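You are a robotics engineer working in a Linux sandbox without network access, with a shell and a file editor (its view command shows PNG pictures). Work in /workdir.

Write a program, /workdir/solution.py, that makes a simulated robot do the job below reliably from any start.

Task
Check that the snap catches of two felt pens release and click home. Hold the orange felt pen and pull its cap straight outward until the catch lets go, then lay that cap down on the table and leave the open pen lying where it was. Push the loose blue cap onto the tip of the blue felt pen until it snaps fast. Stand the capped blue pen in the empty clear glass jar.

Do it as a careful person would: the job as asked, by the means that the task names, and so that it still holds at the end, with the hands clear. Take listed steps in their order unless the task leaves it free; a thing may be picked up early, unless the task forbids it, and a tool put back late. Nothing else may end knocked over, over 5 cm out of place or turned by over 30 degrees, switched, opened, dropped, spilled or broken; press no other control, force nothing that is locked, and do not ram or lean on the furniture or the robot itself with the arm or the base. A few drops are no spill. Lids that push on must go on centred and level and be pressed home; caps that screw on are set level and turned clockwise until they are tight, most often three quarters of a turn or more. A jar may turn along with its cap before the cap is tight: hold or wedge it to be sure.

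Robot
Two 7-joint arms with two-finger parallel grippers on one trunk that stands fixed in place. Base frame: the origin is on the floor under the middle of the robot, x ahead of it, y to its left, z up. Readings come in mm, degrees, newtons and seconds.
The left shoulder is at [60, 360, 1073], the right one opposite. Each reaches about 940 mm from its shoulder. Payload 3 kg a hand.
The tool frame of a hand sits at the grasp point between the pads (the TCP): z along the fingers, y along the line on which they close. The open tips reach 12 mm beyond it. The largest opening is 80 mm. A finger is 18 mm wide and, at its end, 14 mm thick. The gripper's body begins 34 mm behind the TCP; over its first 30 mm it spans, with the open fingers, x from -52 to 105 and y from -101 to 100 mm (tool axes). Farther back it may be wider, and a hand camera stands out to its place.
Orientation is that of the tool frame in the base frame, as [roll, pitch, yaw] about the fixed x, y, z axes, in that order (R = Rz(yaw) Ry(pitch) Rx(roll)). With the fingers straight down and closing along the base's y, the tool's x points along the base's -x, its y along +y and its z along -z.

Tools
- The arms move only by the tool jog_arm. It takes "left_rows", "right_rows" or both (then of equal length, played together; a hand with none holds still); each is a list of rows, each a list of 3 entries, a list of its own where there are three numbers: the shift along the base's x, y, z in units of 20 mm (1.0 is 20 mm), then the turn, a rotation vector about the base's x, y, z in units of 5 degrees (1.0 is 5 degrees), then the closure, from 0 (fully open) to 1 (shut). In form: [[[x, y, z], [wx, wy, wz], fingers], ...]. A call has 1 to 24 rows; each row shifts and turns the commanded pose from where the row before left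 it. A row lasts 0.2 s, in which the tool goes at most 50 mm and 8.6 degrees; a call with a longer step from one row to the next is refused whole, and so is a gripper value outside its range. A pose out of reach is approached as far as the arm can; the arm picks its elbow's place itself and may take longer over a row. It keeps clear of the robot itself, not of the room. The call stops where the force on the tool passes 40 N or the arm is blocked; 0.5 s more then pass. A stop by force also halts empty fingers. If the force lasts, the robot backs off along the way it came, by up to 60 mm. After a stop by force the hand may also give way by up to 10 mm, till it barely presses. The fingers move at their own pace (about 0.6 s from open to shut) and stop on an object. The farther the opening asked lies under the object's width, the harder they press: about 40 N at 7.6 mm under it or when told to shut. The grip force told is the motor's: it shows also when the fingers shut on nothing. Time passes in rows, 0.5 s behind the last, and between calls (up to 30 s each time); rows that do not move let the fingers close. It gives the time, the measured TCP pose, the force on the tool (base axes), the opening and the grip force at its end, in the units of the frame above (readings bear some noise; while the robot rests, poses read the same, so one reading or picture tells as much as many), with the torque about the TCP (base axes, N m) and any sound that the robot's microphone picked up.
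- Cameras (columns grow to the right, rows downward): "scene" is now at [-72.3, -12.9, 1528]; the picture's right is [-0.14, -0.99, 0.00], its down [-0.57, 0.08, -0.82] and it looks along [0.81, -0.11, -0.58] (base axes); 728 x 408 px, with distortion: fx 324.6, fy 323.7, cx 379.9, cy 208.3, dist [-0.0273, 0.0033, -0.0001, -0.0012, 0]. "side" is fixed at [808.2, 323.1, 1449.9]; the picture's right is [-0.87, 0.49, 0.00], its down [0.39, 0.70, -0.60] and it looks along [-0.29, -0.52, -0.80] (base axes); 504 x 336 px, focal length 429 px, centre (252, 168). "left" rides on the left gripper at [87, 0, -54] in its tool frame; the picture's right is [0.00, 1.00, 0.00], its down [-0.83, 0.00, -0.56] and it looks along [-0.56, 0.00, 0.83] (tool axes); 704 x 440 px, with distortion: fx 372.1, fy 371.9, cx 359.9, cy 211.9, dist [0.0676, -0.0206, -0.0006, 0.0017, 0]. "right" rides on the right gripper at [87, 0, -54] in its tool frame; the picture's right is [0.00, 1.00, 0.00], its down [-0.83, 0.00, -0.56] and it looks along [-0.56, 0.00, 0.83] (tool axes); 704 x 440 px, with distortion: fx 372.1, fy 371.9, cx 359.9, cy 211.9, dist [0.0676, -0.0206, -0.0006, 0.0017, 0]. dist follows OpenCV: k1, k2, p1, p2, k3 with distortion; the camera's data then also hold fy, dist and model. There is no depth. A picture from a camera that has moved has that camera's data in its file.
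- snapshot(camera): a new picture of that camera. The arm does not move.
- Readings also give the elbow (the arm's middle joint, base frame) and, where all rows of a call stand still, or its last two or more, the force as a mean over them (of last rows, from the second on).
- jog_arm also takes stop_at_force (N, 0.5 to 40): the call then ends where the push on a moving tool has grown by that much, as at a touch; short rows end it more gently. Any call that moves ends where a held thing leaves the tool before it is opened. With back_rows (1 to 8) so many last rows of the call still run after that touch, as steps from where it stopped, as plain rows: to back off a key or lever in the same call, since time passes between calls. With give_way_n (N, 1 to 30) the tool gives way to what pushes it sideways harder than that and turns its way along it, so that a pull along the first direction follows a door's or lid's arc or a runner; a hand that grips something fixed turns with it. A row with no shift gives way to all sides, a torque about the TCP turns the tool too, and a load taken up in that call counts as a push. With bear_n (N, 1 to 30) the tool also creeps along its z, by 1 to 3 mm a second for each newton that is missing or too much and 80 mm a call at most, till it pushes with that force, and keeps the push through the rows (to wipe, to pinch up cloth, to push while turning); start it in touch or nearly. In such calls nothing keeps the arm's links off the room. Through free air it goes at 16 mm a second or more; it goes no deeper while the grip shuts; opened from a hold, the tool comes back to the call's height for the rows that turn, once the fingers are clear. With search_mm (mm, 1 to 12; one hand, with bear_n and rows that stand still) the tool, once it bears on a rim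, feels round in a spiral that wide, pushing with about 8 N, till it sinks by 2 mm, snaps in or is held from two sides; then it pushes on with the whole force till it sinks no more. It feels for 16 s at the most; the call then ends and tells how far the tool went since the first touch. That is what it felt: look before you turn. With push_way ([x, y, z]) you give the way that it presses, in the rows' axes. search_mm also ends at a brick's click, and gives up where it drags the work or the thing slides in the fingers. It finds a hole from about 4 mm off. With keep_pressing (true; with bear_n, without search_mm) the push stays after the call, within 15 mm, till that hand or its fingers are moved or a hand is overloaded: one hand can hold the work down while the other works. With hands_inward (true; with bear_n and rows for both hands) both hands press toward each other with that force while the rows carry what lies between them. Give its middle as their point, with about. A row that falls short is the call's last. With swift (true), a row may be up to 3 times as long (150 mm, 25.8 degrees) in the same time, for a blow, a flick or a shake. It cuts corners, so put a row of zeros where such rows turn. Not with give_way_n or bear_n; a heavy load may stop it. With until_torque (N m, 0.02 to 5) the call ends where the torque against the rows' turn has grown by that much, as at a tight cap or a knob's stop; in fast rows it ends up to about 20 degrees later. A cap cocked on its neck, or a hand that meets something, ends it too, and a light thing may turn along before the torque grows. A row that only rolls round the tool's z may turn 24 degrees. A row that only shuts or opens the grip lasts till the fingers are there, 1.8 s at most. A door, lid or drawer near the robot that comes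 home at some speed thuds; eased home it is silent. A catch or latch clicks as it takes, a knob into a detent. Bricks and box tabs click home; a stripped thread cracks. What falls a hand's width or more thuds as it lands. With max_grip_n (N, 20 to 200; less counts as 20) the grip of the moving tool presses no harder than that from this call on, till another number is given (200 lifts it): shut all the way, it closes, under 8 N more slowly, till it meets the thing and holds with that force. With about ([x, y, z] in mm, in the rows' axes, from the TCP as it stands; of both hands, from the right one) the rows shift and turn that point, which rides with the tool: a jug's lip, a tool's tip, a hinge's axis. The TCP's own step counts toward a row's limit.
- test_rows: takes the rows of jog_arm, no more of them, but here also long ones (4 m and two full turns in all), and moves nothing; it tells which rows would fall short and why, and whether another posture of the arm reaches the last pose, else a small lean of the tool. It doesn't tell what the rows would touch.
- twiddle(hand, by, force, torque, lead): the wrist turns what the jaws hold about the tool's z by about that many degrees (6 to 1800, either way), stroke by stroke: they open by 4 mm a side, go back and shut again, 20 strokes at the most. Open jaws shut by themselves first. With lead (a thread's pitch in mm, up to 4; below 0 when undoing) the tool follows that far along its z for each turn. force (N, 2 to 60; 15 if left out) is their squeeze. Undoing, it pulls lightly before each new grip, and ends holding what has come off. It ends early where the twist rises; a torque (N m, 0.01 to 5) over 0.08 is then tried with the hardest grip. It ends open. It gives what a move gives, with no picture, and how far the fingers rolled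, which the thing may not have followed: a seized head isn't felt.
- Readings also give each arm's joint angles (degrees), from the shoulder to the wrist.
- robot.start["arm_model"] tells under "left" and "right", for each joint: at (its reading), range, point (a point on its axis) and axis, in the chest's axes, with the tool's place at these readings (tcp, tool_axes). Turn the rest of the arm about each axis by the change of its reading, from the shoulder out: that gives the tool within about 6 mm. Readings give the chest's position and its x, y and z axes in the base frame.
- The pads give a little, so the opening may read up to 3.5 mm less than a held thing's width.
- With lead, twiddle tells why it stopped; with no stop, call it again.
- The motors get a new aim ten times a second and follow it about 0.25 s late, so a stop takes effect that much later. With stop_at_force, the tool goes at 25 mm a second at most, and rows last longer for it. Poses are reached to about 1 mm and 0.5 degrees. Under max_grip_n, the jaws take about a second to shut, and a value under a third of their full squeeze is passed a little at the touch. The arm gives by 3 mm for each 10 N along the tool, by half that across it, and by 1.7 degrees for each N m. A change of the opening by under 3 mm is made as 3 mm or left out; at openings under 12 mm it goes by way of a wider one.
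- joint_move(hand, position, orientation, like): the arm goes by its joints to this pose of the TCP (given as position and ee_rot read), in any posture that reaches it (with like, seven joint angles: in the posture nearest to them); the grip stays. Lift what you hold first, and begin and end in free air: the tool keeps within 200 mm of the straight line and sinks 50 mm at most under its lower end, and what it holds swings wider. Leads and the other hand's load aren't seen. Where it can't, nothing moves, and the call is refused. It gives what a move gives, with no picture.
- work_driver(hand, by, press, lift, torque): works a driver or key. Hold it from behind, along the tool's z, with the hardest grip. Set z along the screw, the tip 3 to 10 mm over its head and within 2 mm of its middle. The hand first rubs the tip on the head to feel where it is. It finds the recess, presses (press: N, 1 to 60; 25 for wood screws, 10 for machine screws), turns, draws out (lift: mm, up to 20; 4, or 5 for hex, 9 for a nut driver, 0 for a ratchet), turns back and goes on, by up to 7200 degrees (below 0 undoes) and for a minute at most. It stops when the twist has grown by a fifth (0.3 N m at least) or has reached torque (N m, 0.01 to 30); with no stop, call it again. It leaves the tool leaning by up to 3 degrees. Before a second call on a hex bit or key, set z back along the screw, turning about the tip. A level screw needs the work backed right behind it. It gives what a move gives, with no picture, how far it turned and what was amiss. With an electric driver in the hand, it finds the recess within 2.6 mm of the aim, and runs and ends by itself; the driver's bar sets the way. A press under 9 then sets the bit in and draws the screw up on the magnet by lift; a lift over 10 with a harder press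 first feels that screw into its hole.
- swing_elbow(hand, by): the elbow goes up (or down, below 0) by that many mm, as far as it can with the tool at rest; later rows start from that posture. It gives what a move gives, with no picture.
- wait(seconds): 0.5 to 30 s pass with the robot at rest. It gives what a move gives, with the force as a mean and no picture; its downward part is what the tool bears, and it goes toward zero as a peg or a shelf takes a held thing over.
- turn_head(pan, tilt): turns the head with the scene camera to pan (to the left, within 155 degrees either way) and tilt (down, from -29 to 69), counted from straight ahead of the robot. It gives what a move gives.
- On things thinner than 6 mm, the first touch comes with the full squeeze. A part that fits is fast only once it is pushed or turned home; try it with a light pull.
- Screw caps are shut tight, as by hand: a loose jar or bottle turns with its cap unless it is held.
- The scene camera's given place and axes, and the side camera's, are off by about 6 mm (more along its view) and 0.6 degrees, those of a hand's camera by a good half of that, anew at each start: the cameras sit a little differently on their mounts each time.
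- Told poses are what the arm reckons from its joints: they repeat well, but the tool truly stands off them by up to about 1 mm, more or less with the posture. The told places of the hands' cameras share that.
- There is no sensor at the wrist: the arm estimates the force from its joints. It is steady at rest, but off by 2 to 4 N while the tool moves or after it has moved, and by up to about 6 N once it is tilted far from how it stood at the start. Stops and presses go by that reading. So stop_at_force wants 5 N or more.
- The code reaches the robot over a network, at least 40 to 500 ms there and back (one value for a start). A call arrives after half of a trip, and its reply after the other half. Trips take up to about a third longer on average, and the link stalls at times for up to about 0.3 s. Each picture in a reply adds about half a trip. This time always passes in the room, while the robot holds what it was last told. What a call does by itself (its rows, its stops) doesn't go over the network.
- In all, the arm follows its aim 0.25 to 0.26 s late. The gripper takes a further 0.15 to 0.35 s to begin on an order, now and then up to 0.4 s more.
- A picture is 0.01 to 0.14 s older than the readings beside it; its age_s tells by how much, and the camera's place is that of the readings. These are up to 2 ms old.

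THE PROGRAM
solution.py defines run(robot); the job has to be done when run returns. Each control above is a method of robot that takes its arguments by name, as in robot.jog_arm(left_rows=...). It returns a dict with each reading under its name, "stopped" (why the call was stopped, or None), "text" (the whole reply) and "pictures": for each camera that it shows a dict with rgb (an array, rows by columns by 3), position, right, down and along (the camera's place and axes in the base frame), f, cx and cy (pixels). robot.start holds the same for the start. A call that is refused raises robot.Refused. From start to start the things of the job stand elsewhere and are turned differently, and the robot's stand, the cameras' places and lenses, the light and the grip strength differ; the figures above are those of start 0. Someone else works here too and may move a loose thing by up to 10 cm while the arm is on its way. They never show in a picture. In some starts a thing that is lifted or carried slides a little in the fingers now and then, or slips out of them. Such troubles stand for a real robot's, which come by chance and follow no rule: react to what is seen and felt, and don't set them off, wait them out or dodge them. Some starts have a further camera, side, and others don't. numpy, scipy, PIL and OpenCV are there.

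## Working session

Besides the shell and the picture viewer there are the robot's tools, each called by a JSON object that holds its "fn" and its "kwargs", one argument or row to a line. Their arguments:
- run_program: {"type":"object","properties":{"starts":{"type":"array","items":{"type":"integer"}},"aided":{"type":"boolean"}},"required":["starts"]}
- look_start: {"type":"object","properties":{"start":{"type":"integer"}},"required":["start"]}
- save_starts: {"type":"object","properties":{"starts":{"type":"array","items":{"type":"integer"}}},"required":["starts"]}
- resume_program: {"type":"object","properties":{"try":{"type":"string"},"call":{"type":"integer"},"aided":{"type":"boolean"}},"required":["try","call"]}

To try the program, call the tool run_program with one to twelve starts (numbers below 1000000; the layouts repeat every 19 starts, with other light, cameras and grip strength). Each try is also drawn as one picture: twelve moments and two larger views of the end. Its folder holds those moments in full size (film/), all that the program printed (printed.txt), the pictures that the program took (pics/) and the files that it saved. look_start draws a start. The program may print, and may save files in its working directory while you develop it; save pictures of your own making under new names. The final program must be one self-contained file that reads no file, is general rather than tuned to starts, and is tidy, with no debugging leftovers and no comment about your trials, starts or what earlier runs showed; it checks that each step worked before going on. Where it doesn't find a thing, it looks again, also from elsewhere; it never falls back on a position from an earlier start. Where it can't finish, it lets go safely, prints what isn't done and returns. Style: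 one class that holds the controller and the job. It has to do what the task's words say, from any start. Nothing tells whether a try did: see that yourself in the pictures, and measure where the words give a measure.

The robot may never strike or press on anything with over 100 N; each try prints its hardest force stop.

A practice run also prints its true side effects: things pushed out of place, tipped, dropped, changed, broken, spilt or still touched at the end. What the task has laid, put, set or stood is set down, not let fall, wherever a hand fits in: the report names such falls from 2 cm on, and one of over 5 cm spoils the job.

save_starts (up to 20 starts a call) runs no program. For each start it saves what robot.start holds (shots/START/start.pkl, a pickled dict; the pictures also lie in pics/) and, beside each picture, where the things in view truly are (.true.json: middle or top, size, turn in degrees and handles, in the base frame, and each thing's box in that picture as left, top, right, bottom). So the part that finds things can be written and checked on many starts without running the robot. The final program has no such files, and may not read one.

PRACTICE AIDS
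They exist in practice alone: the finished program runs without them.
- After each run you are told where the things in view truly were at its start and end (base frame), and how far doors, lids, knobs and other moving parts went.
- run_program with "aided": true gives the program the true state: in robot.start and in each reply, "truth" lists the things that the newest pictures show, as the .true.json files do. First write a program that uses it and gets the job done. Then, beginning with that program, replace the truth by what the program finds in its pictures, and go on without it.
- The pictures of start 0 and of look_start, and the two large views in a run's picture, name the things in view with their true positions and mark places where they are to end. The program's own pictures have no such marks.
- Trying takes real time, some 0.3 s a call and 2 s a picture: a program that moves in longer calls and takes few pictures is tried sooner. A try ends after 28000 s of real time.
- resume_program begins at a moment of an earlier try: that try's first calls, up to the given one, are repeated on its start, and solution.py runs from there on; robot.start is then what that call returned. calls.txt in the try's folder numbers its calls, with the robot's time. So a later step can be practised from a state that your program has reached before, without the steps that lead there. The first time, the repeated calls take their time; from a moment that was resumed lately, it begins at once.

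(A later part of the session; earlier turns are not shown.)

```bash
cd /workdir; cat src/c_see.py
```

```text
    # ------------------------------------------------------------------ pictures

    def view_of(self, hand, picture):
        """A hand camera's picture, with its corrected pose, its tones and what the hands hide."""
        axes = np.column_stack([picture["right"], picture["down"], picture["along"]])
        told = pose_of(Rotation.from_matrix(axes).as_matrix(), picture["position"])
        self.pose[hand] = told @ np.linalg.inv(MOUNT)
        rgb = cv2.GaussianBlur(np.asarray(picture["rgb"], np.float32), (0, 0), 0.8)
        red, _, blue = np.moveaxis(rgb, -1, 0)
        view = SimpleNamespace(
            pose=self.pose[hand] @ self.mount[hand], size=np.array(rgb.shape[1::-1]),
            focus=np.array([picture["f"], picture.get("fy", picture["f"])]),
            centre=np.array([picture["cx"], picture["cy"]]),
            dist=np.asarray(picture.get("dist", np.zeros(5)), float),
            tones=np.stack([blue - 1.3 * red, red - blue, rgb.min(axis=2)]), level=blue + red + 25.0)
        view.eye = view.pose[:3, 3]
        pixels = np.stack(np.meshgrid(*(np.arange(0, n, GRID) for n in view.size)), axis=-1)
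        flat = ((pixels - view.centre) / view.focus).reshape(-1, 1, 2)
        flat = cv2.undistortPoints(flat, np.eye(3), view.dist).reshape(pixels.shape)
        view.rays = unit(np.dstack([flat, np.ones(flat.shape[:2])])) @ view.pose[:3, :3].T
        view.free = np.full(flat.shape[:2], np.inf)
        for each in HANDS:
            to_tool = np.linalg.inv(self.pose[each])
            eye, rays = carry(to_tool, view.eye)[0], view.rays @ to_tool[:3, :3].T + 1e-9
            for low, high in self.boxes(self.opening(each))[int(each == hand):]:
                first, second = (low - eye) / rays, (high - eye) / rays
                enter = np.minimum(first, second).max(axis=-1)
                hit = (enter > 0) & (enter < np.maximum(first, second).min(axis=-1))
                view.free[hit] = np.minimum(view.free[hit], enter[hit])
            for sphere in self.cargo(each):  # a load hides only what lies well behind it
                depth = rays @ (sphere[:3] - eye)
                hit = (depth > 0) & (np.sum((sphere[:3] - eye) ** 2) - depth ** 2 < sphere[3] ** 2)
                view.free[hit] = np.minimum(view.free[hit], depth[hit] + 45)
        view.free = minimum_filter(view.free, 3)
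        return view

    def look(self, hand):
        return self.view_of(hand, self.robot.snapshot(camera=hand)["pictures"][hand])

    @staticmethod
    def project(view, points):
        local = (points - view.pose[:3, 3]) @ view.pose[:3, :3]
        depth = np.maximum(local[..., 2], 0.01)
        x, y = np.clip(local[..., 0] / depth, -3, 3), np.clip(local[..., 1] / depth, -3, 3)
        k1, k2, p1, p2, k3 = view.dist
        square = np.minimum(x * x + y * y, 2.5)
        gain = 1 + square * (k1 + square * (k2 + square * k3))
        return view.centre + view.focus * np.stack(
            [x * gain + 2 * p1 * x * y + p2 * (square + 2 * x * x),
             y * gain + p1 * (square + 2 * y * y) + 2 * p2 * x * y], axis=-1)

    def locate(self, view, points):
        """The rows and columns of points, and whether they are in plain sight."""
        pixels = np.rint(self.project(view, points)).astype(int)
        inside = np.all((pixels >= 2) & (pixels < view.size - 2), axis=-1)
        columns, rows = np.moveaxis(np.clip(pixels, 0, view.size - 1), -1, 0)
        distance = np.linalg.norm(points - view.eye, axis=-1)
        return rows, columns, inside & (distance < view.free[rows // GRID, columns // GRID] + 2)

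    @staticmethod
    def on_plane(view, height, mask=True):
        """Where the chosen rays of a picture's grid meet a level plane."""
        rays = view.rays[mask & (view.rays[..., 2] < -0.35)]
        return view.eye + rays * (height - view.eye[2]) / rays[:, 2:]

    # ------------------------------------------------------------------ fitting models to pictures

    @staticmethod
    def radius(shape, places):
        """A shape's radius at places along its axis, and whether it is coloured there."""
        table = np.array(SHAPES[shape], float)
        index = np.minimum(np.searchsorted(table[:, 1], places), len(table) - 1)
        start, end, first, last, coloured = table[index].T
        return first + (last - first) * (places - start) / (end - start), coloured > 0

    def outline(self, thing, eye):
        """Edge samples of a thing in its own frame: points, tangents, outward ways and tones."""
        marks = []

        def ring(place, radius, angles, outward, tone):
            radial = turn(UP, np.degrees(np.arctan2(eye[1], eye[0])) + np.array(angles))[..., 0]
            marks.extend((place * UP + radius * way, np.cross(UP, way), outward(way), tone)
                         for way in radial)

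        if thing.shape == "jar":
            ring(JAR_HEIGHT, JAR_OUTER, range(0, 360, 12), lambda way: way, TONES["white"])
            ring(JAR_HEIGHT, JAR_INNER, range(0, 360, 12), lambda way: -way, TONES["white"])
            return [np.array(column) for column in zip(*marks)]
        stretches = SHAPES[thing.shape]
        tones = [TONES[thing.colour if stretch[4] else "white"] for stretch in stretches]
        distance = np.hypot(eye[0], eye[1])
        for (start, end, first, last, _), tone in zip(stretches, tones):
            count = max(2, int((end - start) / 6))
            for share in (np.arange(count) + 0.5) / count:
                radius = first + share * (last - first)
                graze = np.degrees(np.arccos(min(radius / distance, 0.7)))
                ring(start + share * (end - start), radius, (-graze, graze), lambda way: way, tone)
        near = np.linspace(-40, 40, 7)
        for before, after in zip(stretches, stretches[1:]):
            if before[4] != after[4]:
                ring(after[0], after[2] if eye[2] > after[0] else before[3], near,
                     lambda way: UP if before[4] else -UP, TONES[thing.colour])
        for place, radius, sign, tone in ((stretches[0][0], stretches[0][2], -1, tones[0]),
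                                          (stretches[-1][1], stretches[-1][3], 1, tones[-1])):
            if radius > 2:
                facing = sign * (eye[2] - place) > 0
                ring(place, radius, 1.5 * near + 180 * facing, lambda way: way + sign * UP, tone)
        return [np.array(column) for column in zip(*marks)]

    def edges(self, view, pose, marks, reach):
        """Searches across each sample for its edge: pixels, normals, offsets and weights."""
        points, tangents, outwards, tones = marks
        pixels = self.project(view, carry(pose, points))
        normals = unit(self.project(view, carry(pose, points + 0.01 * tangents)) - pixels)
        normals = normals[:, ::-1] * (1, -1)
        ways = self.project(view, carry(pose, points + 0.1 * outwards)) - pixels
        normals *= np.where(np.sum(normals * ways, axis=1) < 0, -1, 1)[:, None]
        steps = np.arange(-reach - 1.5, reach + 1.6, 0.5)
        line = pixels[:, None] + steps[:, None] * normals[:, None]
        layers = np.broadcast_to(tones[:, None], line.shape[:2])
        profile = map_coordinates(view.tones, [layers, line[..., 1], line[..., 0]], order=1,
                                  mode="nearest")
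        drop, steps = profile[:, :-4] - profile[:, 4:], steps[2:-2]
        best = np.argmax((drop * (1 - 0.4 * (steps / reach) ** 2))[:, 1:-1], axis=1) + 1
        before, peak, after = (drop[np.arange(len(best)), best + k] for k in (-1, 0, 1))
        fraction = np.clip(0.5 * (before - after) / np.minimum(before - 2 * peak + after, -1e-6), -1, 1)
        return pixels, normals, steps[best] + 0.5 * fraction, np.clip((peak - 4) / 14, 0, 1)

    def fit(self, views, marks_from, pose, spread, reach=4.0, pivot=0.0):
        """Moves a pose till its model's edges lie on those in the pictures.

        spread: how far it may go along its x, y and z, and turn about its x and y through the
        pivot on its axis. Returns the pose and the share of visible samples that met an edge.
        """
        def moved(change):
            rotation = Rotation.from_rotvec([change[3], change[4], 0], degrees=True).as_matrix()
            return pose @ along(pivot) @ pose_of(rotation, change[:3]) @ along(-pivot)

        change, prior = np.zeros(5), np.diag(4.0 / np.square(spread))
        for share in (1.0, 0.7, 0.4, 0.2, 0.0):
            now, parts = moved(change), []
            for view in views:
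                marks, seen = marks_from(view, now)
                scale = view.focus[0] / np.linalg.norm(now[:3, 3] - view.eye)
                width = 2.5 + share * reach * scale
                pixels, normals, offsets, weights = self.edges(view, now, marks, width)
                slopes = np.column_stack([
                    np.sum((self.project(view, carry(moved(change + step), marks[0])) - pixels)
                           * normals, axis=1) / 0.05 for step in 0.05 * np.eye(5)])
                parts.append(np.column_stack([slopes, offsets, weights,
                                              np.full(len(seen), 0.3 * width)])[seen])
            rows = np.vstack(parts)
            if len(rows) < 8:
                return pose, 0.0
            slopes, (offsets, weights, tolerance), step = rows[:, :5], rows[:, 5:].T, np.zeros(5)
            for _ in range(6):
                trust = weights / (1 + ((offsets - slopes @ step) / tolerance) ** 2)
                step = np.linalg.solve(slopes.T @ (slopes * trust[:, None]) + prior,
                                       slopes.T @ (trust * offsets) - prior @ change)
            change += step
        met = (np.abs(offsets - slopes @ step) < 1.6) & (weights > 0.3)
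        return moved(change), met.sum() / max(len(met), 18)

    def refine(self, views, thing, pose, spread, reach=4.0, pivot=0.0):
        def marks_from(view, now):
            marks = self.outline(thing, carry(np.linalg.inv(now), view.eye)[0])
            return marks, self.locate(view, carry(now, marks[0]))[2]

        return self.fit(views, marks_from, pose, spread, reach, pivot)

    def calibrate(self, hand, view):
        """Finds where the camera sits on the hand from the edges of the fingers in its picture."""
        half = np.array([0, self.opening(hand) / 2, 0])
        samples = [((point + half) * mirror, np.subtract(end, start) * mirror, dark * mirror,
                    TONES["white"])
                   for mirror in np.array([(1, 1, 1), (1, -1, 1)])
                   for start, end, dark, count in FINGER_EDGES
                   for point in np.linspace(start, end, count)]
        marks = [np.array(column) for column in zip(*samples)]
        tool = view.pose @ np.linalg.inv(MOUNT)
        normals = self.edges(view, tool, marks, 1.0)[1]
        steps = np.arange(-12, 12.1, 0.7)
        shifts = combinations(steps, steps, steps[::2]).T @ view.pose[:3, :3].T
        pixels = self.project(view, carry(tool, marks[0]) + shifts[:, None])
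        shade = np.log(view.tones[TONES["white"]] + 15)
        light, dark = (map_coordinates(shade, (pixels + side * normals).T[::-1], order=0,
                                       mode="nearest") for side in (-2.5, 2.5))
        tool = shifted(tool, shifts[np.argmax(np.tanh((light - dark) / 0.4).mean(axis=0))])
        tool, support = self.fit([view], lambda *_: (marks, np.ones(len(samples), bool)), tool,
                                 (5, 5, 5, 0.01, 0.01), reach=0.5)
        if support > 0.6:
            self.mount[hand] = np.linalg.inv(tool) @ view.pose
        return support > 0.6

    def likeness(self, view, thing, poses):
        """How well a thing at each pose explains the picture (0 to 1), and the share in sight."""
        if thing.shape == "jar":
            ring = turn(UP, np.arange(0, 360, 12))[..., 0]
            middle = (JAR_OUTER + JAR_INNER) / 2
            found = [self.locate(view, carry(poses, JAR_HEIGHT * UP + radius * ring))
                     for radius in (middle, middle - 6, middle + 6)]
            rim, inner, outer = (view.tones[TONES["white"], rows, columns]
                                 for rows, columns, _ in found)
            scores = np.clip((rim - np.maximum(inner, outer)) / 25, 0, 1)
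            seen = found[0][2] & found[2][2]
            seen &= unit(view.eye - carry(poses, JAR_HEIGHT * UP))[..., 2] > 0.42
            return (scores * seen).sum(axis=-1) / np.maximum(seen.sum(axis=-1), 1), seen.mean(axis=-1)
        places = np.array(PROBES[thing.shape], float)
        radii, coloured = self.radius(thing.shape, places)
        colour = TONES[thing.colour]
        tones, radii = np.where(coloured, colour, TONES["white"]), radii[:, None]
        axes, points = poses[..., None, :3, 2], carry(poses, np.outer(places, UP))
        sight = unit(view.eye - points)
        sideways = unit(np.cross(axes, sight))
        toward = across(sight, axes)  # a cap may be seen end-on, where only its middle is safe to probe
        tops = points + radii * (toward if thing.shape == "cap" else unit(toward))
        lines = [self.locate(view, tops + share * radii * sideways) for share in (0, -0.5, 0.5)]
        purities = [np.clip((view.tones[colour, rows, columns] / view.level[rows, columns] - 0.08) / 0.15, 0, 1)
                    for rows, columns, _ in lines]
        purity = np.where(coloured, np.max(purities, axis=0), purities[0])  # a glint may pale one line
        inside, seen = view.tones[(tones, *lines[0][:2])], lines[0][2]
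        flanks = [view.tones[(tones, *self.locate(view, points + sign * (radii + 4.5) * sideways)[:2])]
                  for sign in (1, -1)]
        scores = np.clip((inside - np.maximum(*flanks)) / 25, 0, 1)
        scores *= np.where(coloured, purity, 1 - purity)
        scores = (scores * seen).sum(axis=-1) / np.maximum(seen.sum(axis=-1), 1)
        stretches = SHAPES[thing.shape]
        for index, end in ((0, stretches[0][0]), (-1, stretches[-1][1])):
            way = unit(across(axes[..., 0, :] * np.sign(end - places[index]), sight[..., index, :]))
            beyond = carry(poses, end * UP)[..., 0, :] + way * (radii[index] + 4.5)
            end_rows, end_columns, end_seen = self.locate(view, beyond)
            drop = inside[..., index] - view.tones[tones[index], end_rows, end_columns]
            scores *= np.where(end_seen & seen[..., index], np.clip(0.6 + drop / 60, 0.6, 1), 1)
        painted = np.where(seen & coloured, 0.5 + 0.5 * purity, 1).min(axis=-1)
        return scores * painted, seen.mean(axis=-1)

    # ------------------------------------------------------------------ finding things

    def guesses(self, view, thing, table):
        """Poses on a table of that height at which the picture might show the thing."""
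        if thing.shape == "jar":
            return pose_of(position=self.on_plane(view, table + JAR_HEIGHT) - JAR_HEIGHT * UP)
        paint = view.tones[TONES[thing.colour], ::GRID, ::GRID]
        seeds = ((paint > 0.18 * view.level[::GRID, ::GRID])
                 & (paint > minimum_filter(paint, 9) + 30))
        if thing.shape != "cap":
            white = view.tones[TONES["white"], ::GRID, ::GRID]
            seeds &= -minimum_filter(-white, 7) > white + 25
            points = self.on_plane(view, table + 14, seeds) - 7 * UP
            return (lying(points[:, None], np.arange(0, 360, 5)) @ along(68.0)).reshape(-1, 4, 4)
        points = self.on_plane(view, table + 8, seeds)
        flat = lying(points[:, None], np.arange(0, 180, 15)).reshape(-1, 4, 4)
        upright = pose_of(position=self.on_plane(view, table + CAP_LENGTH / 2, seeds))
        return np.concatenate([flat, upright]) @ along(-CAP_LENGTH / 2)

    def settle(self, views, thing, pose, slack, reach=4.0):
        """Refines the pose of a thing that rests on the table; slack is the play in height."""
        if abs(pose[2, 2]) > 0.5:
            return self.refine(views, thing, pose, (8, 8, slack, 0.01, 0.01), reach)
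        middle = CAP_LENGTH / 2 if thing.shape == "cap" else -30.0
        return self.refine(views, thing, pose, (slack, 8, 8, 10, 0.01), reach, middle)

    def rating(self, views, thing, pose, floor=0.4):
        """How well the pictures bear out a pose (0 to 1), allowing for each camera's own error."""
        total = weight = 0.0
        for view in views:
            if self.likeness(view, thing, pose)[1] > 0.3:
                play = 0.012 * np.linalg.norm(pose[:3, 3] - view.eye)
                own, support = self.refine([view], thing, pose, (play, play, play, 1, 1), play)
                score, seen = self.likeness(view, thing, own)
                total, weight = total + score * support * seen ** 2, weight + seen ** 2
        return total / max(weight, floor)

    def detect(self, views, thing, tables, slack):
        """The best supported pose of a thing in the pictures, with its score."""
        found = []
        for view, table in itertools.product(views, tables):
            poses = self.guesses(view, thing, table) if view.eye[2] > table + 130 else []
            if not len(poses):
                continue
            scores, seen = self.likeness(view, thing, poses)
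            scores = scores * np.minimum(1, seen / 0.8) ** 2 - self.doubts(thing, poses)
            for _ in range(6):
                if scores.max() > 0.3:
                    pose = poses[np.argmax(scores)]
                    shown = sum(np.prod(self.likeness(other, thing, pose)) for other in views)
                    found.append((scores.max() + 0.3 * shown, view, pose))
                    scores[(np.linalg.norm(poses[:, :3, 3] - pose[:3, 3], axis=1) < 20)
                           & (np.abs(poses[:, :3, 2] @ pose[:3, 2]) > 0.5)] = 0
        best = 0.0, None
        for _, view, pose in sorted(found, key=lambda entry: -entry[0])[:8]:
            pose, _ = self.settle([view], thing, pose, slack)
            score = self.rating(views, thing, pose) - self.doubts(thing, pose[None])[0]
            if score > best[0]:
                best = score, pose
        return best

    def doubts(self, thing, poses):
        """What speaks against each pose: lying far from the work or, for a cap, on a pen."""
        doubts = np.zeros(len(poses))
        if self.middle is not None:
            distances = np.linalg.norm(poses[:, :2, 3] - self.middle[:2], axis=1)
            doubts += (np.maximum(distances - 150, 0) / 600) ** 2
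        pen = self.things.get(f"{thing.colour} pen")
        if thing.shape == "cap" and pen.found and not self.holder(pen):
            centres = carry(poses, CAP_LENGTH / 2 * UP)
            doubts += np.linalg.norm(centres - self.spheres(pen, pen.pose)[:, :3], axis=-1).min(axis=1) < 12
        return doubts

    def stands_in_jar(self, views, pen):
        """Whether the pictures show a pen's cap above the jar's rim, upright or leaning."""
        disc = combinations(outward(24, 3), outward(24, 3), [0]).T
        disc = disc[np.linalg.norm(disc, axis=1) < JAR_INNER - 6]
        feet = disc[np.all(disc % 12 == 0, axis=1)][:, None] + JAR_FLOOR * UP
        axes = unit(disc + JAR_HEIGHT * UP - feet)
        normals = np.cross(UP, axes + 1e-6)
        tilts = unit(normals) * np.arccos(np.minimum(axes[..., 2:], 1))
        rotations = Rotation.from_rotvec(tilts.reshape(-1, 3)).as_matrix()
        poses = self.things["jar"].pose @ pose_of(rotations, (feet - PEN_END * axes).reshape(-1, 3))
        cap = self.things[f"{pen.colour} cap"]
        scores = sum(np.prod(self.likeness(view, cap, poses), axis=0) for view in views)
        for pose in poses[np.argsort(-scores)[:60:10]]:
            pose, _ = self.refine(views, cap, pose, (4, 4, 4, 6, 6))
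            if self.rating(views, cap, pose) > 0.5:
                pen.pose = pose
                return True
        return False

    def check_mouth(self, view, cap):
        """Makes sure that the end of a lying cap that is taken for its mouth is the darker one."""
        ring = turn(UP, np.arange(0, 360, 30))[..., 0]
        inside, rim = (np.median(view.level[self.locate(view, carry(cap.pose, radius * ring))[:2]]) - 25
                       for radius in (3.0, 6.9))
        if inside > rim * self.far_end:
            cap.pose, self.far_end = reversed_cap(cap.pose), inside / max(rim, 1.0)
            raise RuntimeError(f"the {cap.name} lies the other way round")
```

```bash
cd /workdir; cat src/d_move.py
```

```text
    # ------------------------------------------------------------------ judging poses

    def wrist(self, hand, poses):
        """The wrist's distance from the shoulder, its bend, and its roll from the range's middle."""
        x, z = poses[..., :3, 0], poses[..., :3, 2]
        arm = poses[..., :3, 3] - WRIST_BACK * z - self.shoulder[hand]
        arm = arm - WRIST_OFFSET * unit(across(arm, z))
        forearm = unit(unit(arm) - 0.25 * UP)
        zero = -across(forearm, z)
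        roll = np.arctan2(np.sum(np.cross(zero, x) * z, axis=-1), np.sum(zero * x, axis=-1))
        return (np.linalg.norm(arm, axis=-1),
                np.degrees(np.arccos(np.clip(np.sum(forearm * z, axis=-1), -1, 1))),
                (225 - SIDE[hand] * np.degrees(roll)) % 360 - 180)

    def strain(self, hand, poses):
        """How awkward each pose is for the arm; infinite where it is out of reach."""
        distance, bend, roll = self.wrist(hand, poses)
        lean = np.degrees(np.arccos(np.clip(-poses[..., 2, 2], -1, 1)))
        wrist = carry(poses, -WRIST_BACK * UP)[..., 0, :]
        ahead, crossing = wrist[..., 0] - self.shoulder[hand][0], -SIDE[hand] * wrist[..., 1]
        excess = ((distance - 640) / 45, (distance - 685) / 8, (330 - distance) / 50,
                  (np.abs(roll) - 90) / 35, (40 - bend) / 15, lean / 45, (lean - 55) / 12,
                  (crossing + 40) / 100, (220 - ahead) / 45)
        cost = sum(np.maximum(each, 0) ** 2 for each in excess)
        return np.where((distance < WRIST_REACH) & (np.abs(roll) < 155) & (ahead > 120), cost, np.inf)

    def apart(self, hand, relative, opening):
        """The gap between the hands and their loads, for this hand's poses in the other's frame."""
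        other = OTHER[hand]
        own, theirs = self.boxes(opening), self.boxes(self.opening(other))
        parts = slice(-4 if self.load[hand] and self.load[other] else None)  # loads may be joined
        return np.minimum.reduce([box_gap(relative, own, theirs),
                                  sphere_gap(relative, own[parts], self.cargo(other)),
                                  sphere_gap(np.linalg.inv(relative), theirs[parts], self.cargo(hand))])

    def room(self, hand, poses, opening=READY_OPENING, extra=NOTHING):
        """The gap that a hand and its load leave to the table's things and the hand to the table."""
        boxes, cargo = self.boxes(opening), self.cargo(hand)
        obstacles = np.vstack([extra, self.obstacles()])
        tilt = poses[..., None, 2, :3]
        lowest = np.minimum(tilt * boxes[:, 0], tilt * boxes[:, 1]).sum(axis=-1)
        lowest[..., -4:] += 12  # the fingers are meant to come down to the table
        gaps = np.minimum(lowest.min(axis=-1) + poses[..., 2, 3] - self.table,
                          sphere_gap(poses, boxes, obstacles))
        for sphere in cargo[::2]:
            distances = np.linalg.norm(carry(poses, sphere[:3]) - obstacles[:, :3], axis=-1)
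            gaps = np.minimum(gaps, (distances - obstacles[:, 3]).min(axis=-1, initial=np.inf) - sphere[3])
        return gaps

    def clearance(self, hand, poses, opening=READY_OPENING):
        """The gap to the table's things and to the other hand where it now is."""
        other, cargo = self.pose[OTHER[hand]], self.cargo(OTHER[hand])
        cargo[:, :3] = carry(other, cargo[:, :3])
        return np.minimum(self.room(hand, poses, opening, cargo),
                          self.apart(hand, np.linalg.inv(other) @ poses, opening))

    @staticmethod
    def tightness(gaps):
        """The cost of passing something so closely."""
        costs = (np.maximum(22 - gaps, 0) / 8) ** 2 + np.maximum(7 - gaps, 0) ** 2
        return np.where(gaps > 2, costs, np.inf)

    def path_costs(self, hand, paths, gauge=None):
        """The cost of short paths of poses by the arm's strain and by the gaps that a gauge finds."""
        gauge = gauge or partial(self.room, hand)
        costs = self.strain(hand, paths).max(axis=-1)
        usable = np.isfinite(costs)
        costs[usable] += self.tightness(gauge(paths[usable]).min(axis=-1))
        return costs

    # ------------------------------------------------------------------ moving

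    def row(self, hand, step):
        return [(step[:3] / 20).tolist(), (step[3:] / 5).tolist(), self.closure[hand]]

    def command(self, control, **arguments):
        try:
            return control(**arguments)
        except self.robot.Refused as refusal:
            raise RuntimeError(f"a call was refused: {refusal}") from refusal

    def drive(self, hand, legs, pace=40.0, **options):
        """Moves a hand along legs, pace mm to a row. Returns whether an expected touch ended it."""
        rows = []
        for before, step in zip(legs[:1] + legs, legs):
            if rows and unit(before) @ unit(step) < 0.8:
                rows.append(self.row(hand, np.zeros(6)))
            count = int(max(np.linalg.norm(step[:3]) / pace, np.linalg.norm(step[3:]) / 8)) + 1
            rows += [self.row(hand, step / count)] * count
        for first in range(0, len(rows), 24):
            self.note(self.command(self.robot.jog_arm, **{f"{hand}_rows": rows[first:first + 24]},
                                   **options))
            self.check_loads()
            if self.reading["stopped"]:
                if "stop_at_force" not in options:
                    raise RuntimeError(f"the {hand} arm stopped: {self.reading['stopped']}")
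                return True
        return False

    def check_loads(self):
        for hand, thing in self.load.items():
            if thing and not 9 < self.opening(hand) < 20:
                thing.pose, thing.found, self.load[hand] = self.held_pose(hand), False, None
                raise RuntimeError(f"the {thing.name} slipped out of the {hand} hand")

    def move(self, hand, pose, **options):
        return self.drive(hand, [leg(self.pose[hand], pose)], **options)

    def shift(self, hand, shift, **options):
        return self.drive(hand, [np.concatenate([shift, np.zeros(3)])], **options)

    def set_fingers(self, hand, opening):
        closure = 1 - opening / 80
        if closure != self.closure[hand]:
            self.closure[hand] = closure
            self.drive(hand, [np.zeros(6)])

    def reachable(self, hand, legs):
        reply = self.command(self.robot.test_rows, **{f"{hand}_rows": [self.row(hand, step)
                                                                       for step in legs]})
        return "every row is in reach" in reply["text"]

    def is_clear(self, hand, legs, berth):
        """Whether a way keeps off everything and leaves the wrist within its range of roll.

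        berth: by how much the gap has to widen for each mm from the way's ends.
        """
        poses = follow(self.pose[hand], legs)
        if np.abs(np.diff(self.wrist(hand, poses)[2])).max() > 150:
            return False
        gaps = self.clearance(hand, poses, self.opening(hand))
        if self.load[hand]:
            heights = carry(poses, self.cargo(hand)[:, :3])[..., 2].min(axis=-1) - self.table
            gaps = np.minimum(gaps, heights - 10)
        ends = [gaps[end] - 2 + berth * np.linalg.norm(poses[:, :3, 3] - poses[end, :3, 3], axis=1)
                for end in (0, -1)]
        return np.all(gaps >= np.minimum(np.minimum(*ends), 20))

    def ways(self, hand, goal):
        """Lists of legs to a pose: the straight one, then ever wider ones, turning either way round."""
        start = self.pose[hand]
        for back, rise, out in DETOURS:
            ends = [start @ along(-back), goal @ along(-back)]
            top = max(end[2, 3] for end in ends) + (rise or 0)
            high = [shifted(end, (0, SIDE[hand] * out, 0 if rise is None else top - end[2, 3]))
                    for end in ends]
            for long_way in (False, True):
                stops = [start, ends[0], *blend(*high, long_way), ends[1], goal]
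                legs = [leg(*pair) for pair in zip(stops, stops[1:])]
                yield [step for step in legs if np.abs(step).max() > 0.1] or legs[:1]

    def route(self, hand, path, berth):
        """Legs to a path's first pose, from where the arm can follow the rest of it; else None."""
        rest = [leg(*pair) for pair in zip(path, path[1:])]
        clear = (legs for legs in self.ways(hand, path[0]) if self.is_clear(hand, legs, berth))
        return next((legs for legs in itertools.islice(clear, 3) if self.reachable(hand, legs + rest)), None)

    def travel(self, hand, paths, costs, purpose):
        """Takes a hand to the start of the cheapest path that it can follow; returns its index."""
        for berth, pace in ((WIDE, 25 if self.load[hand] else 40), (NARROW, 8)):
            untried = np.where(costs < costs.min() + 20, costs, np.inf)
            for _ in range(10):
                best = int(np.argmin(untried))
                if not np.isfinite(untried[best]):
                    break
                legs = self.route(hand, paths[best], berth)
                if legs is not None:
                    self.drive(hand, legs, pace)
                    return best
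                untried += 3 * (np.abs(paths[:, 0, :3, :3] - paths[best, 0, :3, :3]).max(axis=(1, 2)) < 0.3)
                untried[best] = np.inf
        self.stuck = hand
        self.dead_ends.append((hand, purpose))
        raise RuntimeError(f"the {hand} hand found no way {purpose}")

    def go_near(self, hand, position, tip=0.0):
        """Takes a hand, fingers down or tipped back, to a free place at or near a position."""
        back, out, up, yaw = combinations((0, 60, 120, 200, -60, -120), (0, 70), (0, 60, 130), (0, -30, 30))
        poses = pose_of(turn(UP, yaw) @ turn((0, 1, 0), tip) @ FINGERS_DOWN,
                        position + np.column_stack([-back, SIDE[hand] * out, up]))
        costs = self.path_costs(hand, poses[:, None], partial(self.clearance, hand))
        costs += (np.abs(back) + out + up + np.abs(yaw)) / 25
        self.travel(hand, poses[:, None], costs, "to a free place")
        self.raise_elbow(hand)

    def raise_elbow(self, hand):
        """Brings an elbow that has wandered sideways back up."""
        arm = unit(carry(self.pose[hand], -WRIST_BACK * UP)[0] - self.shoulder[hand])
        elbow = across(self.reading[f"{hand}_elbow"] - self.shoulder[hand], arm)
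        if unit(elbow) @ unit(across(UP, arm)) < 0.8:
            self.note(self.command(self.robot.swing_elbow, hand=hand, by=250))
            self.check_loads()

    def make_way(self, hand, tool):
        """Moves a hand aside unless it is well clear of a pose at which the other one is to work."""
        side, middle = SIDE[hand], self.middle
        edge = (side * (carry(tool, np.outer((0, -WRIST_BACK), UP)) - middle)[:, 1]).max()
        out = min(edge + 290, 400 if self.load[hand] else 520)
        if side * (self.pose[hand][1, 3] - middle[1]) < out - 40 or self.pose[hand][2, 2] > -0.7:
            self.go_near(hand, middle + (0, side * out, 70 if self.load[hand] else 180))

    def disentangle(self, hand):
        """Takes the hands toward where they began, unturned; then one arm takes up its first posture."""
        start = self.robot.start
        perches = {each: np.maximum(start[f"{each}_position"], (0, -np.inf, self.table + 280))
                   for each in HANDS}
        for axis, each in itertools.product((2, 1, 2, 0, 1), (OTHER[hand], hand)):
            step = np.eye(6)[axis] * (perches[each] - self.pose[each][:3, 3])[axis]
            for legs in ([step], [step / 2], [step / 4]):
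                if abs(legs[0][axis]) > 10 and self.is_clear(each, legs, NARROW) and self.reachable(each, legs):
                    self.drive(each, legs, pace=15)
                    break
        if self.pose[hand][2, 3] > self.table + 200:
            self.note(self.command(self.robot.joint_move, hand=hand, position=perches[hand].tolist(),
                                   orientation=start[f"{hand}_ee_rot"], like=start[f"{hand}_joint angles"]))
            self.check_loads()
```

```bash
cd /workdir; cat src/e_hands.py
```

```text
    # ------------------------------------------------------------------ keeping track of things

    def find_table(self):
        """Sweeps the hands over their reach till a pen shows; its size tells the table's height."""
        height = max(self.pose[hand][2, 3] for hand in HANDS) + 40
        for stop in (None, (430, 170, 25), (620, 170, 10), (430, 430, 25), (620, 430, 10)):
            views = []
            for hand in HANDS:
                if stop:
                    self.go_near(hand, np.array([stop[0], SIDE[hand] * stop[1], height]), stop[2])
                self.calibrate(hand, self.look(hand))
                views.append(self.look(hand))
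            for pen in (self.things["orange pen"], self.things["blue pen"]):
                score, pose = self.detect(views, pen, np.arange(*TABLE_HEIGHTS, 22.0), 30)
                if score > 0.75:
                    self.table = pose[2, 3] - 7
                    self.middle = carry(pose, -32 * UP)[0] - 7 * UP
                    self.middle[1] -= np.clip(self.middle[1], -150, 150)
                    return
        raise RuntimeError("no felt pen is in sight")

    def survey(self, things):
        """Finds things on the table with the empty hands' cameras, from as many places as it takes."""
        hands = [hand for hand in HANDS if not self.load[hand]]
        if not hands:
            return
        if len(hands) == 1:
            self.make_way(OTHER[hands[0]], pose_of(position=self.middle))
        for thing in things:
            thing.found = thing.found and thing.shape == "jar"  # the jar stays in the arms' way
        self.views = []
        for number, (ahead, out, up, tip) in enumerate(VANTAGES):
            if out < 0 and len(hands) > 1:
                continue
            for hand in sorted(hands, key=lambda each: SIDE[each] * self.pose[each][1, 3]):
                offset = np.array([ahead, SIDE[hand] * out, up]) + self.random.uniform(-15, 15, 3)
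                self.go_near(hand, self.middle + offset, tip)
                self.views.append(self.look(hand))
            things = [thing for thing in things if not self.search(thing, wary=number < 4)]
            if not things:
                return

    def search(self, thing, wary):
        """Looks for a thing in the newest pictures. If wary, a cap has to show from two sides."""
        views = self.views[-4:]
        if thing.name == "blue pen" and thing.shape == "capped" and self.things["jar"].found:
            thing.placed = thing.found = self.stands_in_jar(views, thing)
            if thing.placed:
                return True
        score, pose = self.detect(views, thing, [self.table], 4)
        if score < 0.62:
            return False
        if thing.shape == "cap":
            sights = np.array([unit(view.eye - pose[:3, 3]) for view in views
                               if self.likeness(view, thing, pose)[1] > 0.3])
            if wary and (sights @ sights.T).min() > 0.97:
                return False
            if thing.pose is not None and abs(pose[2, 2]) < 0.5 and pose[:3, 2] @ thing.pose[:3, 2] < 0:
                pose = reversed_cap(pose)
        thing.pose, thing.found = self.settle(views, thing, pose, 4)[0], True
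        return True

    def is_there(self, view, thing):
        """Whether a picture shows a thing about where it is thought to rest; updates its pose."""
        slack = 1.5 if thing.shape in ("cap", "jar") else 5.0
        nearby = shifted(thing.pose, combinations(outward(18, 3), outward(18, 3), [0]).T)
        for pose in nearby[[0, np.argmax(np.prod(self.likeness(view, thing, nearby), axis=0))]]:
            pose, _ = self.settle([view], thing, pose, slack, reach=9)
            pose, _ = self.settle([view], thing, pose, slack / 2)
            thing.found = self.rating([view], thing, pose, 0.16) > (0.55 if thing.shape == "cap" else 0.35)
            if thing.found:
                thing.pose = pose
                break
        return thing.found

    def confirm(self, hand, thing):
        """Looks closely at a thing on the table; returns the view."""
        view = self.look(hand)
        if not self.is_there(view, thing):
            raise RuntimeError(f"the {thing.name} is not where it was")
        if thing.shape != "cap":
            self.table = self.middle[2] = thing.pose[2, 3] - (7.7 if thing.shape == "capped" else 7.0)
            for other in self.resting():
                if other.found and other is not thing and other.pose[2, 3] < self.table + 30:
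                    other.pose[2, 3] = self.table + 7.5 * (abs(other.pose[2, 2]) < 0.5)
        return view

    def track(self, view, thing, poses, penalties, spread, pivot):
        """The fit that starts from the first of some poses, unless a likely other is clearly better."""
        scores = np.prod(self.likeness(view, thing, poses), axis=0)
        likeliest = np.argsort(penalties - scores / max(scores.max(), 1e-6))[:4]
        best, bar = (poses[0], 0.0), 0.3
        for index, reach in itertools.product((0, *likeliest), (5.0, 1.5)):
            pose, _ = self.refine([view], thing, poses[index], spread, reach, pivot)
            pose, support = self.refine([view], thing, pose, np.divide(spread, 2), 1.0, pivot)
            if support - penalties[index] > bar:
                best, bar = (pose, support), support - penalties[index] + 0.04
        return best

    def inspect_load(self, hand, view=None):
        """Measures how a thing sits in the fingers, where it may have slid or swung."""
        thing = self.load[hand]
        x, z, swung = combinations(outward(18, 3), outward(9, 3) + [12, 15, 18, 21], outward(30, 6))
        slips = pose_of(turn((0, 1, 0), swung), np.column_stack([x, 0 * x, z]))
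        view = view or self.look(hand)
        pose, support = self.track(view, thing, self.pose[hand] @ slips @ np.linalg.inv(thing.hold),
                                   np.hypot(x, z) / 150 + np.abs(swung) / 100, (4, 0.6, 4, 0.6, 4),
                                   thing.hold[2, 3])
        thing.hold = np.linalg.inv(pose) @ self.pose[hand]
        return support

    def sight(self, hand, view):
        """Where this hand's camera sees the other hand's load; the arms' own reckonings differ."""
        thing = self.load[OTHER[hand]]
        *shift, swung = combinations(*[outward(12, 3)] * 3, outward(8, 4))
        slips = pose_of(turn((0, 1, 0), swung), np.transpose(shift))
        pose, support = self.track(view, thing, self.pose[OTHER[hand]] @ slips @ np.linalg.inv(thing.hold),
                                   np.linalg.norm([*shift, swung], axis=0) / 100, (4, 4, 4, 1.5, 1.5), 0.0)
        if support < 0.4:
            raise RuntimeError(f"the {hand} hand's camera can't make out the {thing.name}")
        return pose

    # ------------------------------------------------------------------ taking and leaving things

    @staticmethod
    def holds(*kinds):
        """Tool poses in a thing's frame, closing along its y, and their costs; later kinds cost more."""
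        holds, costs = [], []
        for rank, kind in enumerate(kinds):
            places, best_place, leans, best_lean = HOLDS[kind]
            place, lean, flip = combinations(places, leans, (180, 0))
            sine, cosine = np.abs(np.sin(np.radians(lean))), np.cos(np.radians(lean))
            depth, ease = (2 + 0 * lean, 45) if kind == "end" else (12 - (5.2 - 8.5 * sine) / cosine, 14)
            holds.append(along(place) @ pose_of(turn((0, 1, 0), lean + 90) @ turn(UP, flip))
                         @ along(-depth))
            poor_view = {"barrel": flip == 0, "side": 0, "side, mouth in view": 20 * (flip != 0),
                         "end": (flip != 0) * (np.maximum(80 - lean, 0) / 8) ** 2}[kind]
            costs.append(((place - best_place) / 20) ** 2 + ((lean - best_lean) / ease) ** 2
                         + poor_view + 8 * rank)
        return np.concatenate(holds), np.concatenate(costs)

    def errand_costs(self, hand, holds, goals):
        """What it costs to bring a thing, held in each way, to the best of some poses."""
        if goals is None:
            return np.zeros(len(holds))
        tools = goals[0] @ holds[:, None]
        costs = self.strain(hand, tools) + goals[1]
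        chosen = np.arange(len(holds))[:, None], np.argsort(costs, axis=1)[:, :3000 // len(holds)]
        costs = costs[chosen] + self.tightness(self.room(hand, tools[chosen]))
        return np.minimum(costs.min(axis=1), HOPELESS)

    def capping_costs(self, holds):
        """How tight it is for the other hand to push a cap on a pen that is held in each way."""
        ends, costs = self.holds("end")
        tools = pose_of(turn(UP, np.arange(0, 360, 30))) @ ends[np.argmin(costs)]
        gaps = box_gap(np.linalg.inv(holds)[..., None, :, :] @ tools, self.boxes(16), self.boxes(16))
        return np.minimum(self.tightness(gaps.max(axis=-1) - 5), HOPELESS)

    def choices(self, hand, thing, kinds, rolls, goals, limit=HOPELESS):
        """Holds of some kinds at each roll about the thing's axis: holds, tool poses and costs."""
        holds, costs = self.holds(*kinds)
        costs += np.minimum(self.errand_costs(hand, holds, goals), limit)
        if thing.name == "blue pen" and kinds[0] == "barrel":
            costs += self.capping_costs(holds)
        tools = pose_of(turn(UP, rolls))[:, None] @ holds
        return np.tile(holds, (len(rolls), 1, 1)), tools.reshape(-1, 4, 4), np.tile(costs, len(rolls))

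    def grasps(self, hand, thing, goals=None):
        """The choices for taking a thing off the table."""
        if not thing.found:
            raise RuntimeError(f"the {thing.name} was not found")
        kinds, rolls = {"cap": ["side"], "capped": ["barrel", "side"], "open": ["barrel"]}[thing.shape], [0]
        if abs(thing.pose[2, 2]) > 0.5:
            kinds, rolls = ["end"], np.arange(0, 360, 15)
        elif thing.name == "blue cap":
            kinds = ["side, mouth in view"]
        holds, tools, costs = self.choices(hand, thing, kinds, rolls, goals)
        paths = (thing.pose @ tools)[:, None] @ along([-100.0, -45.0, -20.0, 0.0])
        costs += 15 * self.dead_ends.count((hand, f"to the {thing.name}"))
        return holds, tools, costs + self.path_costs(hand, paths, partial(self.room, None))

    def grasp_cost(self, hand, thing, goals=None):
        if self.holder(thing):
            return 0.0 if self.load[hand] is thing else np.inf
        return np.inf if self.load[hand] else self.grasps(hand, thing, goals)[2].min()

    def pick(self, hand, thing, goals=None):
        self.set_fingers(hand, READY_OPENING)
        for heights in ([-100.0, -45.0, 0.0], [-45.0, 0.0]):
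            holds, tools, costs = self.grasps(hand, thing, goals)
            paths = (thing.pose @ tools)[:, None] @ along(heights)
            detour = np.abs(paths[:, 0, :3, :3] - self.pose[hand][:3, :3]).max(axis=(1, 2))
            self.make_way(OTHER[hand], paths[np.argmin(costs), 0])
            best = self.travel(hand, paths, costs + 0.5 * detour, f"to the {thing.name}")
            view = self.confirm(hand, thing)
        lying_cap = thing.name == "blue cap" and abs(thing.pose[2, 2]) < 0.5
        if lying_cap and holds[best][2, 0] < 0:
            self.check_mouth(view, thing)
        self.seize(hand, thing, thing.pose @ tools[best])
        if thing.name == "orange pen" and self.home is None:
            self.home = thing.pose
        thing.hold, self.load[hand], self.far_end = holds[best], thing, HOLLOW
        self.shift(hand, 45 * UP, pace=15)
        self.inspect_load(hand)
        if np.linalg.norm(leg(holds[best], thing.hold)[:3]) > 9:
            self.lower(hand, thing.pose)
            raise RuntimeError(f"the {thing.name} slid in the {hand} hand")
        if lying_cap and holds[best][2, 0] > 0:  # the camera has to be on the mouth's side
            self.regrip(thing, [hand], goals)

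    def seize(self, hand, thing, pose):
        """Closes in on a thing with care and shuts the fingers on it."""
        self.move(hand, pose @ along(-33.0))
        if self.move(hand, pose, pace=4, stop_at_force=TOUCH + 2):
            if np.linalg.norm(self.pose[hand][:3, 3] - pose[:3, 3]) > 5:
                self.dead_ends.append((hand, f"to the {thing.name}"))
                raise RuntimeError(f"the {hand} hand met something short of the {thing.name}")
            self.shift(hand, -1.2 * pose[:3, 2])
        for opening in (22.0, 0.0):  # in two stages, so that the pads meet the thing softly
            self.set_fingers(hand, opening)
        if not 9 < self.opening(hand) < 20:
            raise RuntimeError(f"the {hand} hand missed the {thing.name}")

    def let_go(self, hand, distance=60.0):
        self.load[hand] = None
        self.set_fingers(hand, READY_OPENING)
        self.move(hand, self.pose[hand] @ along(-distance), pace=15)

    def approach(self, hand, goals, heights):
        """Carries a load to above the best of some poses; returns that pose."""
        thing, (poses, costs) = self.load[hand], goals
        tools = poses @ thing.hold
        paths = shifted(tools[:, None], np.outer(heights, UP))
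        costs = costs + self.path_costs(hand, paths)
        self.make_way(OTHER[hand], tools[np.argmin(costs)])
        return poses[self.travel(hand, paths, costs, f"to set the {thing.name} down")]

    def lower(self, hand, pose):
        """Lowers a load till it is felt to stand at a pose, and lets it go."""
        thing = self.load[hand]
        goal = pose @ thing.hold
        touched = (self.move(hand, shifted(goal, 7 * UP), pace=4, stop_at_force=TOUCH)
                   or self.move(hand, shifted(goal, -16 * UP), pace=1.2, stop_at_force=TOUCH))
        if not touched or self.pose[hand][2, 3] > goal[2, 3] + 7:
            self.shift(hand, 30 * UP, pace=10)
            raise RuntimeError(f"the {thing.name} did not come to rest at the right height")
        thing.pose, thing.found = pose, True
        self.let_go(hand)

    def put_down(self, hand, goals):
        thing = self.load[hand]
        pose = self.approach(hand, goals, (45.0, 20.0, 0.0))
        self.inspect_load(hand)
        self.move(hand, shifted(pose @ thing.hold, 30 * UP))
        self.lower(hand, pose)
        self.confirm(hand, thing)

    def clutter(self, patches):
        """The share of each patch of points that the last survey does not show as bare table."""
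        shares = np.ones(len(patches))
        for view in self.views:
            rows, columns, seen = self.locate(view, patches)
            shade = view.tones[TONES["white"], rows, columns]
            hue = view.tones[TONES["orange"], rows, columns] / view.level[rows, columns]
            odd = ((np.abs(shade - np.median(shade, axis=1, keepdims=True)) > 30)
                   | (np.abs(hue - np.median(hue)) > 0.11))
            shares = np.minimum(shares, (odd | ~seen).mean(axis=1))
        return shares

    def free_spots(self, thing, anchor):
        """Poses in which a thing would rest on bare table near a point, with their costs."""
        x, y, heading = combinations(outward(60, 20), outward(160, 20), range(0, 360, 30))
        points = np.column_stack([anchor[0] + x, anchor[1] + y, np.full(len(x), self.table)])
        first, last = SHAPES[thing.shape][0][0], SHAPES[thing.shape][-1][1]
        flat = lying(points + 7.5 * UP, heading) @ along(-(first + last) / 2)
        patches = carry(flat, combinations([7.5], (-20, 0, 20), np.linspace(first - 20, last + 20, 7)).T)
        costs = np.hypot(x / 40, y / 80) + 20 * self.clutter(patches)
        pen = self.things["orange pen"]
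        if self.home is not None and thing is not pen:
            reserved = self.spheres(pen, self.home)[::2, :2]
            costs[np.linalg.norm(patches[..., None, :2] - reserved, axis=-1).min(axis=(1, 2)) < 22] = np.inf
        if thing.shape != "cap":
            return flat, costs
        return np.concatenate([flat, pose_of(turn(UP, heading), points)]), np.concatenate([costs, costs + 8])

    def access(self, thing, shift=0.0):
        """The cost of either hand's easiest grasp on a thing, if it lay shifted by so much."""
        actual, thing.pose, thing.found = thing.pose, shifted(thing.pose, shift), True
        cost = min(self.grasps(hand, thing)[2].min() for hand in HANDS)
        thing.pose = actual
        return cost

    def shoves(self, spheres):
        """Shifts along the table that take some spheres past the other things, with their costs."""
        heading, length = combinations(range(0, 360, 15), (35, 65, 95, 130))
        shifts, others = turn(UP, heading)[..., 0] * length[:, None], self.obstacles()
        tracks = spheres[::2, :3] + shifts[:, None, None] * np.linspace(0, 1, 12)[:, None, None]
        gaps = np.linalg.norm(tracks[..., None, :2] - others[:, :2], axis=-1) - spheres[::2, 3:]
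        gaps = (gaps - others[:, 3]).min(axis=(2, 3), initial=4)
        ends = (tracks[:, -1] - self.middle) * (1, 1, 0)
        patches = self.middle + ends[:, :, None] + combinations(outward(20, 20), outward(20, 20), [0]).T
        x, y, _ = ends.mean(axis=1).T
        costs = ((gaps[:, 0] - gaps.min(axis=1)) ** 2 / 2 + length / 30 + np.maximum(x / 50, -x / 25) ** 2
                 + (y / 150) ** 2 + 20 * self.clutter(patches.reshape(len(ends), -1, 3)))
        best = np.argsort(costs)[:40]
        return shifts[best], costs[best] + self.random.uniform(0, 4, len(best))

    def push_paths(self, spheres, shift):
        """Paths of a shut hand that comes down behind some spheres and pushes them, with their costs."""
        aside, yaw, lean = combinations(outward(6, 6), range(0, 360, 90), outward(25, 25))
        way, centre = unit(shift), spheres[:, :3].mean(axis=0)
        starts = centre + way * (np.min((spheres[:, :3] - centre) @ way) - 30) + np.outer(aside, np.cross(UP, way))
        starts[:, 2] = self.table + 16 + np.abs(lean) / 10
        heading = np.degrees(np.arctan2(way[1], way[0]))
        tools = pose_of(turn(UP, heading + yaw) @ turn((0, 1, 0), lean) @ FINGERS_DOWN, starts)
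        steps = np.vstack([60 * UP, np.linspace(0 * way, shift + 10 * way, 6)])
        return shifted(tools[:, None], steps), np.abs(aside) / 3 + np.abs(lean) / 12

    def nudge(self, thing):
        """Pushes a thing that the open fingers can't get round into the open, if there is a way to."""
        spheres, thing.found, plans = self.spheres(thing, thing.pose), False, []
        for shift, cost in zip(*self.shoves(spheres)):
            paths, costs = self.push_paths(spheres, shift)
            for hand in HANDS:
                totals = costs + cost + self.path_costs(hand, paths, partial(self.room, hand, opening=0.0))
                if not self.load[hand] and totals.min() < 2 * HOPELESS:
                    plans.append((shift, hand, paths, totals))
        thing.found, self.dead_ends = True, []
        if not plans:
            return False
        _, hand, paths, costs = min(plans, key=lambda plan: plan[3].min() + min(self.access(thing, plan[0]), 50))
        self.make_way(OTHER[hand], paths[np.argmin(costs), 0])
        self.set_fingers(hand, 0.0)
        path, expected = paths[self.travel(hand, paths, costs, f"to push the {thing.name}")], thing.pose
        self.is_there(self.look(hand), thing)
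        path, thing.found = shifted(path, (thing.pose - expected)[:3, 3] * (1, 1, 0)), False
        stroke = (path[-1] - path[1])[:3, 3]
        self.move(hand, path[0])
        self.move(hand, path[1], pace=4, stop_at_force=TOUCH)
        self.shift(hand, stroke, pace=4, stop_at_force=TOUCH + 2)
        self.shift(hand, 60 * UP - 15 * unit(stroke), pace=10)
        self.set_fingers(hand, READY_OPENING)
        return True

    # ------------------------------------------------------------------ working with both hands

    def meet(self, hand, paths, costs, also=None):
        """Presents a hand's load to the other hand and brings that one to the start of a path.

        paths: for each choice, the other tool's poses in the frame of the load. also: poses in that
        frame that only have to be clear of the first hand. Returns the index of the choice.
        """
        thing, other = self.load[hand], OTHER[hand]
        opening = self.opening(other) if self.load[other] else READY_OPENING
        every = paths if also is None else np.concatenate([paths, also], axis=1)
        costs = costs + self.tightness(self.apart(other, np.linalg.inv(thing.hold) @ every,
                                                  opening).min(axis=1) + 3)
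        choices = np.argsort(costs)[:120]
        station = self.middle + (-10, 0, 130)
        samples = self.random.normal(size=(1500, 6)) * (50, 70, 20, 30, 30, 90)
        for spread in (0.35, 0.15, 0.0):
            tilt = Rotation.from_rotvec(samples[:, 3:] * (1, 1, 0), degrees=True).as_matrix()
            poses = pose_of(tilt @ turn(UP, samples[:, 5]) @ FINGERS_DOWN) @ np.linalg.inv(thing.hold)
            poses[:, :3, 3] = station + samples[:, :3]
            partner = self.strain(other, poses[:, None, None] @ paths[choices][:, [0, -1]]).max(axis=-1)
            partner += costs[choices]
            totals = (partner.min(axis=1) + self.strain(hand, poses @ thing.hold)
                      + np.sum((samples[:, :3] / (70, 110, 35)) ** 2, axis=1))
            keep = np.argsort(totals)[:150]
            poses, totals, best = poses[keep], totals[keep], choices[partner.argmin(axis=1)[keep]]
            gaps = np.minimum(self.room(hand, poses @ thing.hold),
                              self.room(other, poses[:, None] @ paths[best], opening).min(axis=1))
            totals += self.tightness(gaps - 12)
            samples = np.repeat(samples[keep][np.argsort(totals)[:20]], 40, axis=0)
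            samples += spread * self.random.normal(size=samples.shape) * (50, 70, 20, 30, 30, 60)
        self.make_way(other, poses[np.argmin(totals)] @ thing.hold)
        self.travel(hand, (poses @ thing.hold)[:, None], totals, "to meet the other")
        if not self.load[other]:
            self.set_fingers(other, READY_OPENING)
        paths = self.held_pose(hand) @ paths
        return self.travel(other, paths, costs + self.path_costs(other, paths), f"to the other's {thing.name}")

    def join_hands(self, hand, kind, goals=None, pull=0.0):
        """The empty hand takes hold of what the given hand holds; returns its hold on that."""
        thing, other = self.load[hand], OTHER[hand]
        holds, tools, costs = self.choices(other, thing, [kind], np.arange(0, 360, 15), goals,
                                           12.0 if pull else HOPELESS)
        paths = np.concatenate([tools[:, None] @ along([-55.0, -25.0, 0.0]),
                                (along(pull) @ tools)[:, None]], axis=1)
        parting = shifted(tools[:, None], np.outer((0,) if pull else (30, 60), thing.hold[:3, 2]))
        best = self.meet(hand, paths, costs, parting)
        planned = self.held_pose(hand)
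        self.inspect_load(hand)
        if np.abs(leg(planned, self.held_pose(hand))).max() > 15:
            raise RuntimeError(f"the {thing.name} has shifted in the {hand} hand")
        self.move(other, self.sight(other, self.look(other)) @ tools[best] @ along(-35.0), pace=10)
        self.seize(other, thing, self.sight(other, self.look(other)) @ tools[best])
        return holds[best]

    def hand_over(self, thing, kind, goals=None):
        hand = self.holder(thing)
        thing.hold = self.join_hands(hand, kind, goals)
        self.load[OTHER[hand]] = thing
        self.let_go(hand)

    def regrip(self, thing, takers, goals=None):
        """Gives a thing a new hold in one of some hands, by way of the table if there is room on it."""
        hand, plans = self.holder(thing), []
        kind = "side, mouth in view" if thing.shape == "cap" else "barrel"
        poses, costs = self.free_spots(thing, self.middle)
        easiest = np.argsort(costs + self.strain(hand, poses @ thing.hold))[:700]
        poses, costs = poses[easiest], costs[easiest]
        for taker in takers:
            holds, _, hold_costs = self.choices(taker, thing, [kind], [0], goals)
            best = np.argsort(hold_costs)[:16]
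            paths = (poses[:, None] @ holds[best])[:, :, None]
            totals = (self.path_costs(taker, paths, partial(self.room, None)) + hold_costs[best]).min(axis=1)
            spots = poses, costs + totals - min(totals.min(), HOPELESS)
            if self.can_place(hand, thing.hold, spots):
                plans.append((totals.min(), taker, spots))
        if not plans:
            return self.hand_over(thing, kind, goals)
        _, taker, spots = min(plans, key=lambda plan: plan[0])
        self.put_down(hand, spots)
        return self.pick(taker, thing, goals)

    def unload(self, hand):
        """Lays what a hand holds on a free part of the table."""
        thing = self.load[hand]
        spots = self.free_spots(thing, self.middle)
        if thing.shape == "capped" and not self.can_place(hand, thing.hold, spots):
            self.hand_over(thing, "barrel", spots)
        self.put_down(self.holder(thing), spots)

    def fetch(self, thing, goals=None, hands=HANDS):
        """Takes a thing up with the hand that suits best, unless it is held; returns that hand."""
        if not self.holder(thing):
            costs = {hand: self.grasp_cost(hand, thing, goals) for hand in hands if not self.load[hand]}
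            if not costs:
                raise RuntimeError(f"no hand is free for the {thing.name}")
            self.pick(min(costs, key=costs.get), thing, goals)
        return self.holder(thing)

    def can_place(self, hand, holds, goals):
        return self.errand_costs(hand, np.reshape(holds, (-1, 4, 4)), goals).min() < HOPELESS
```

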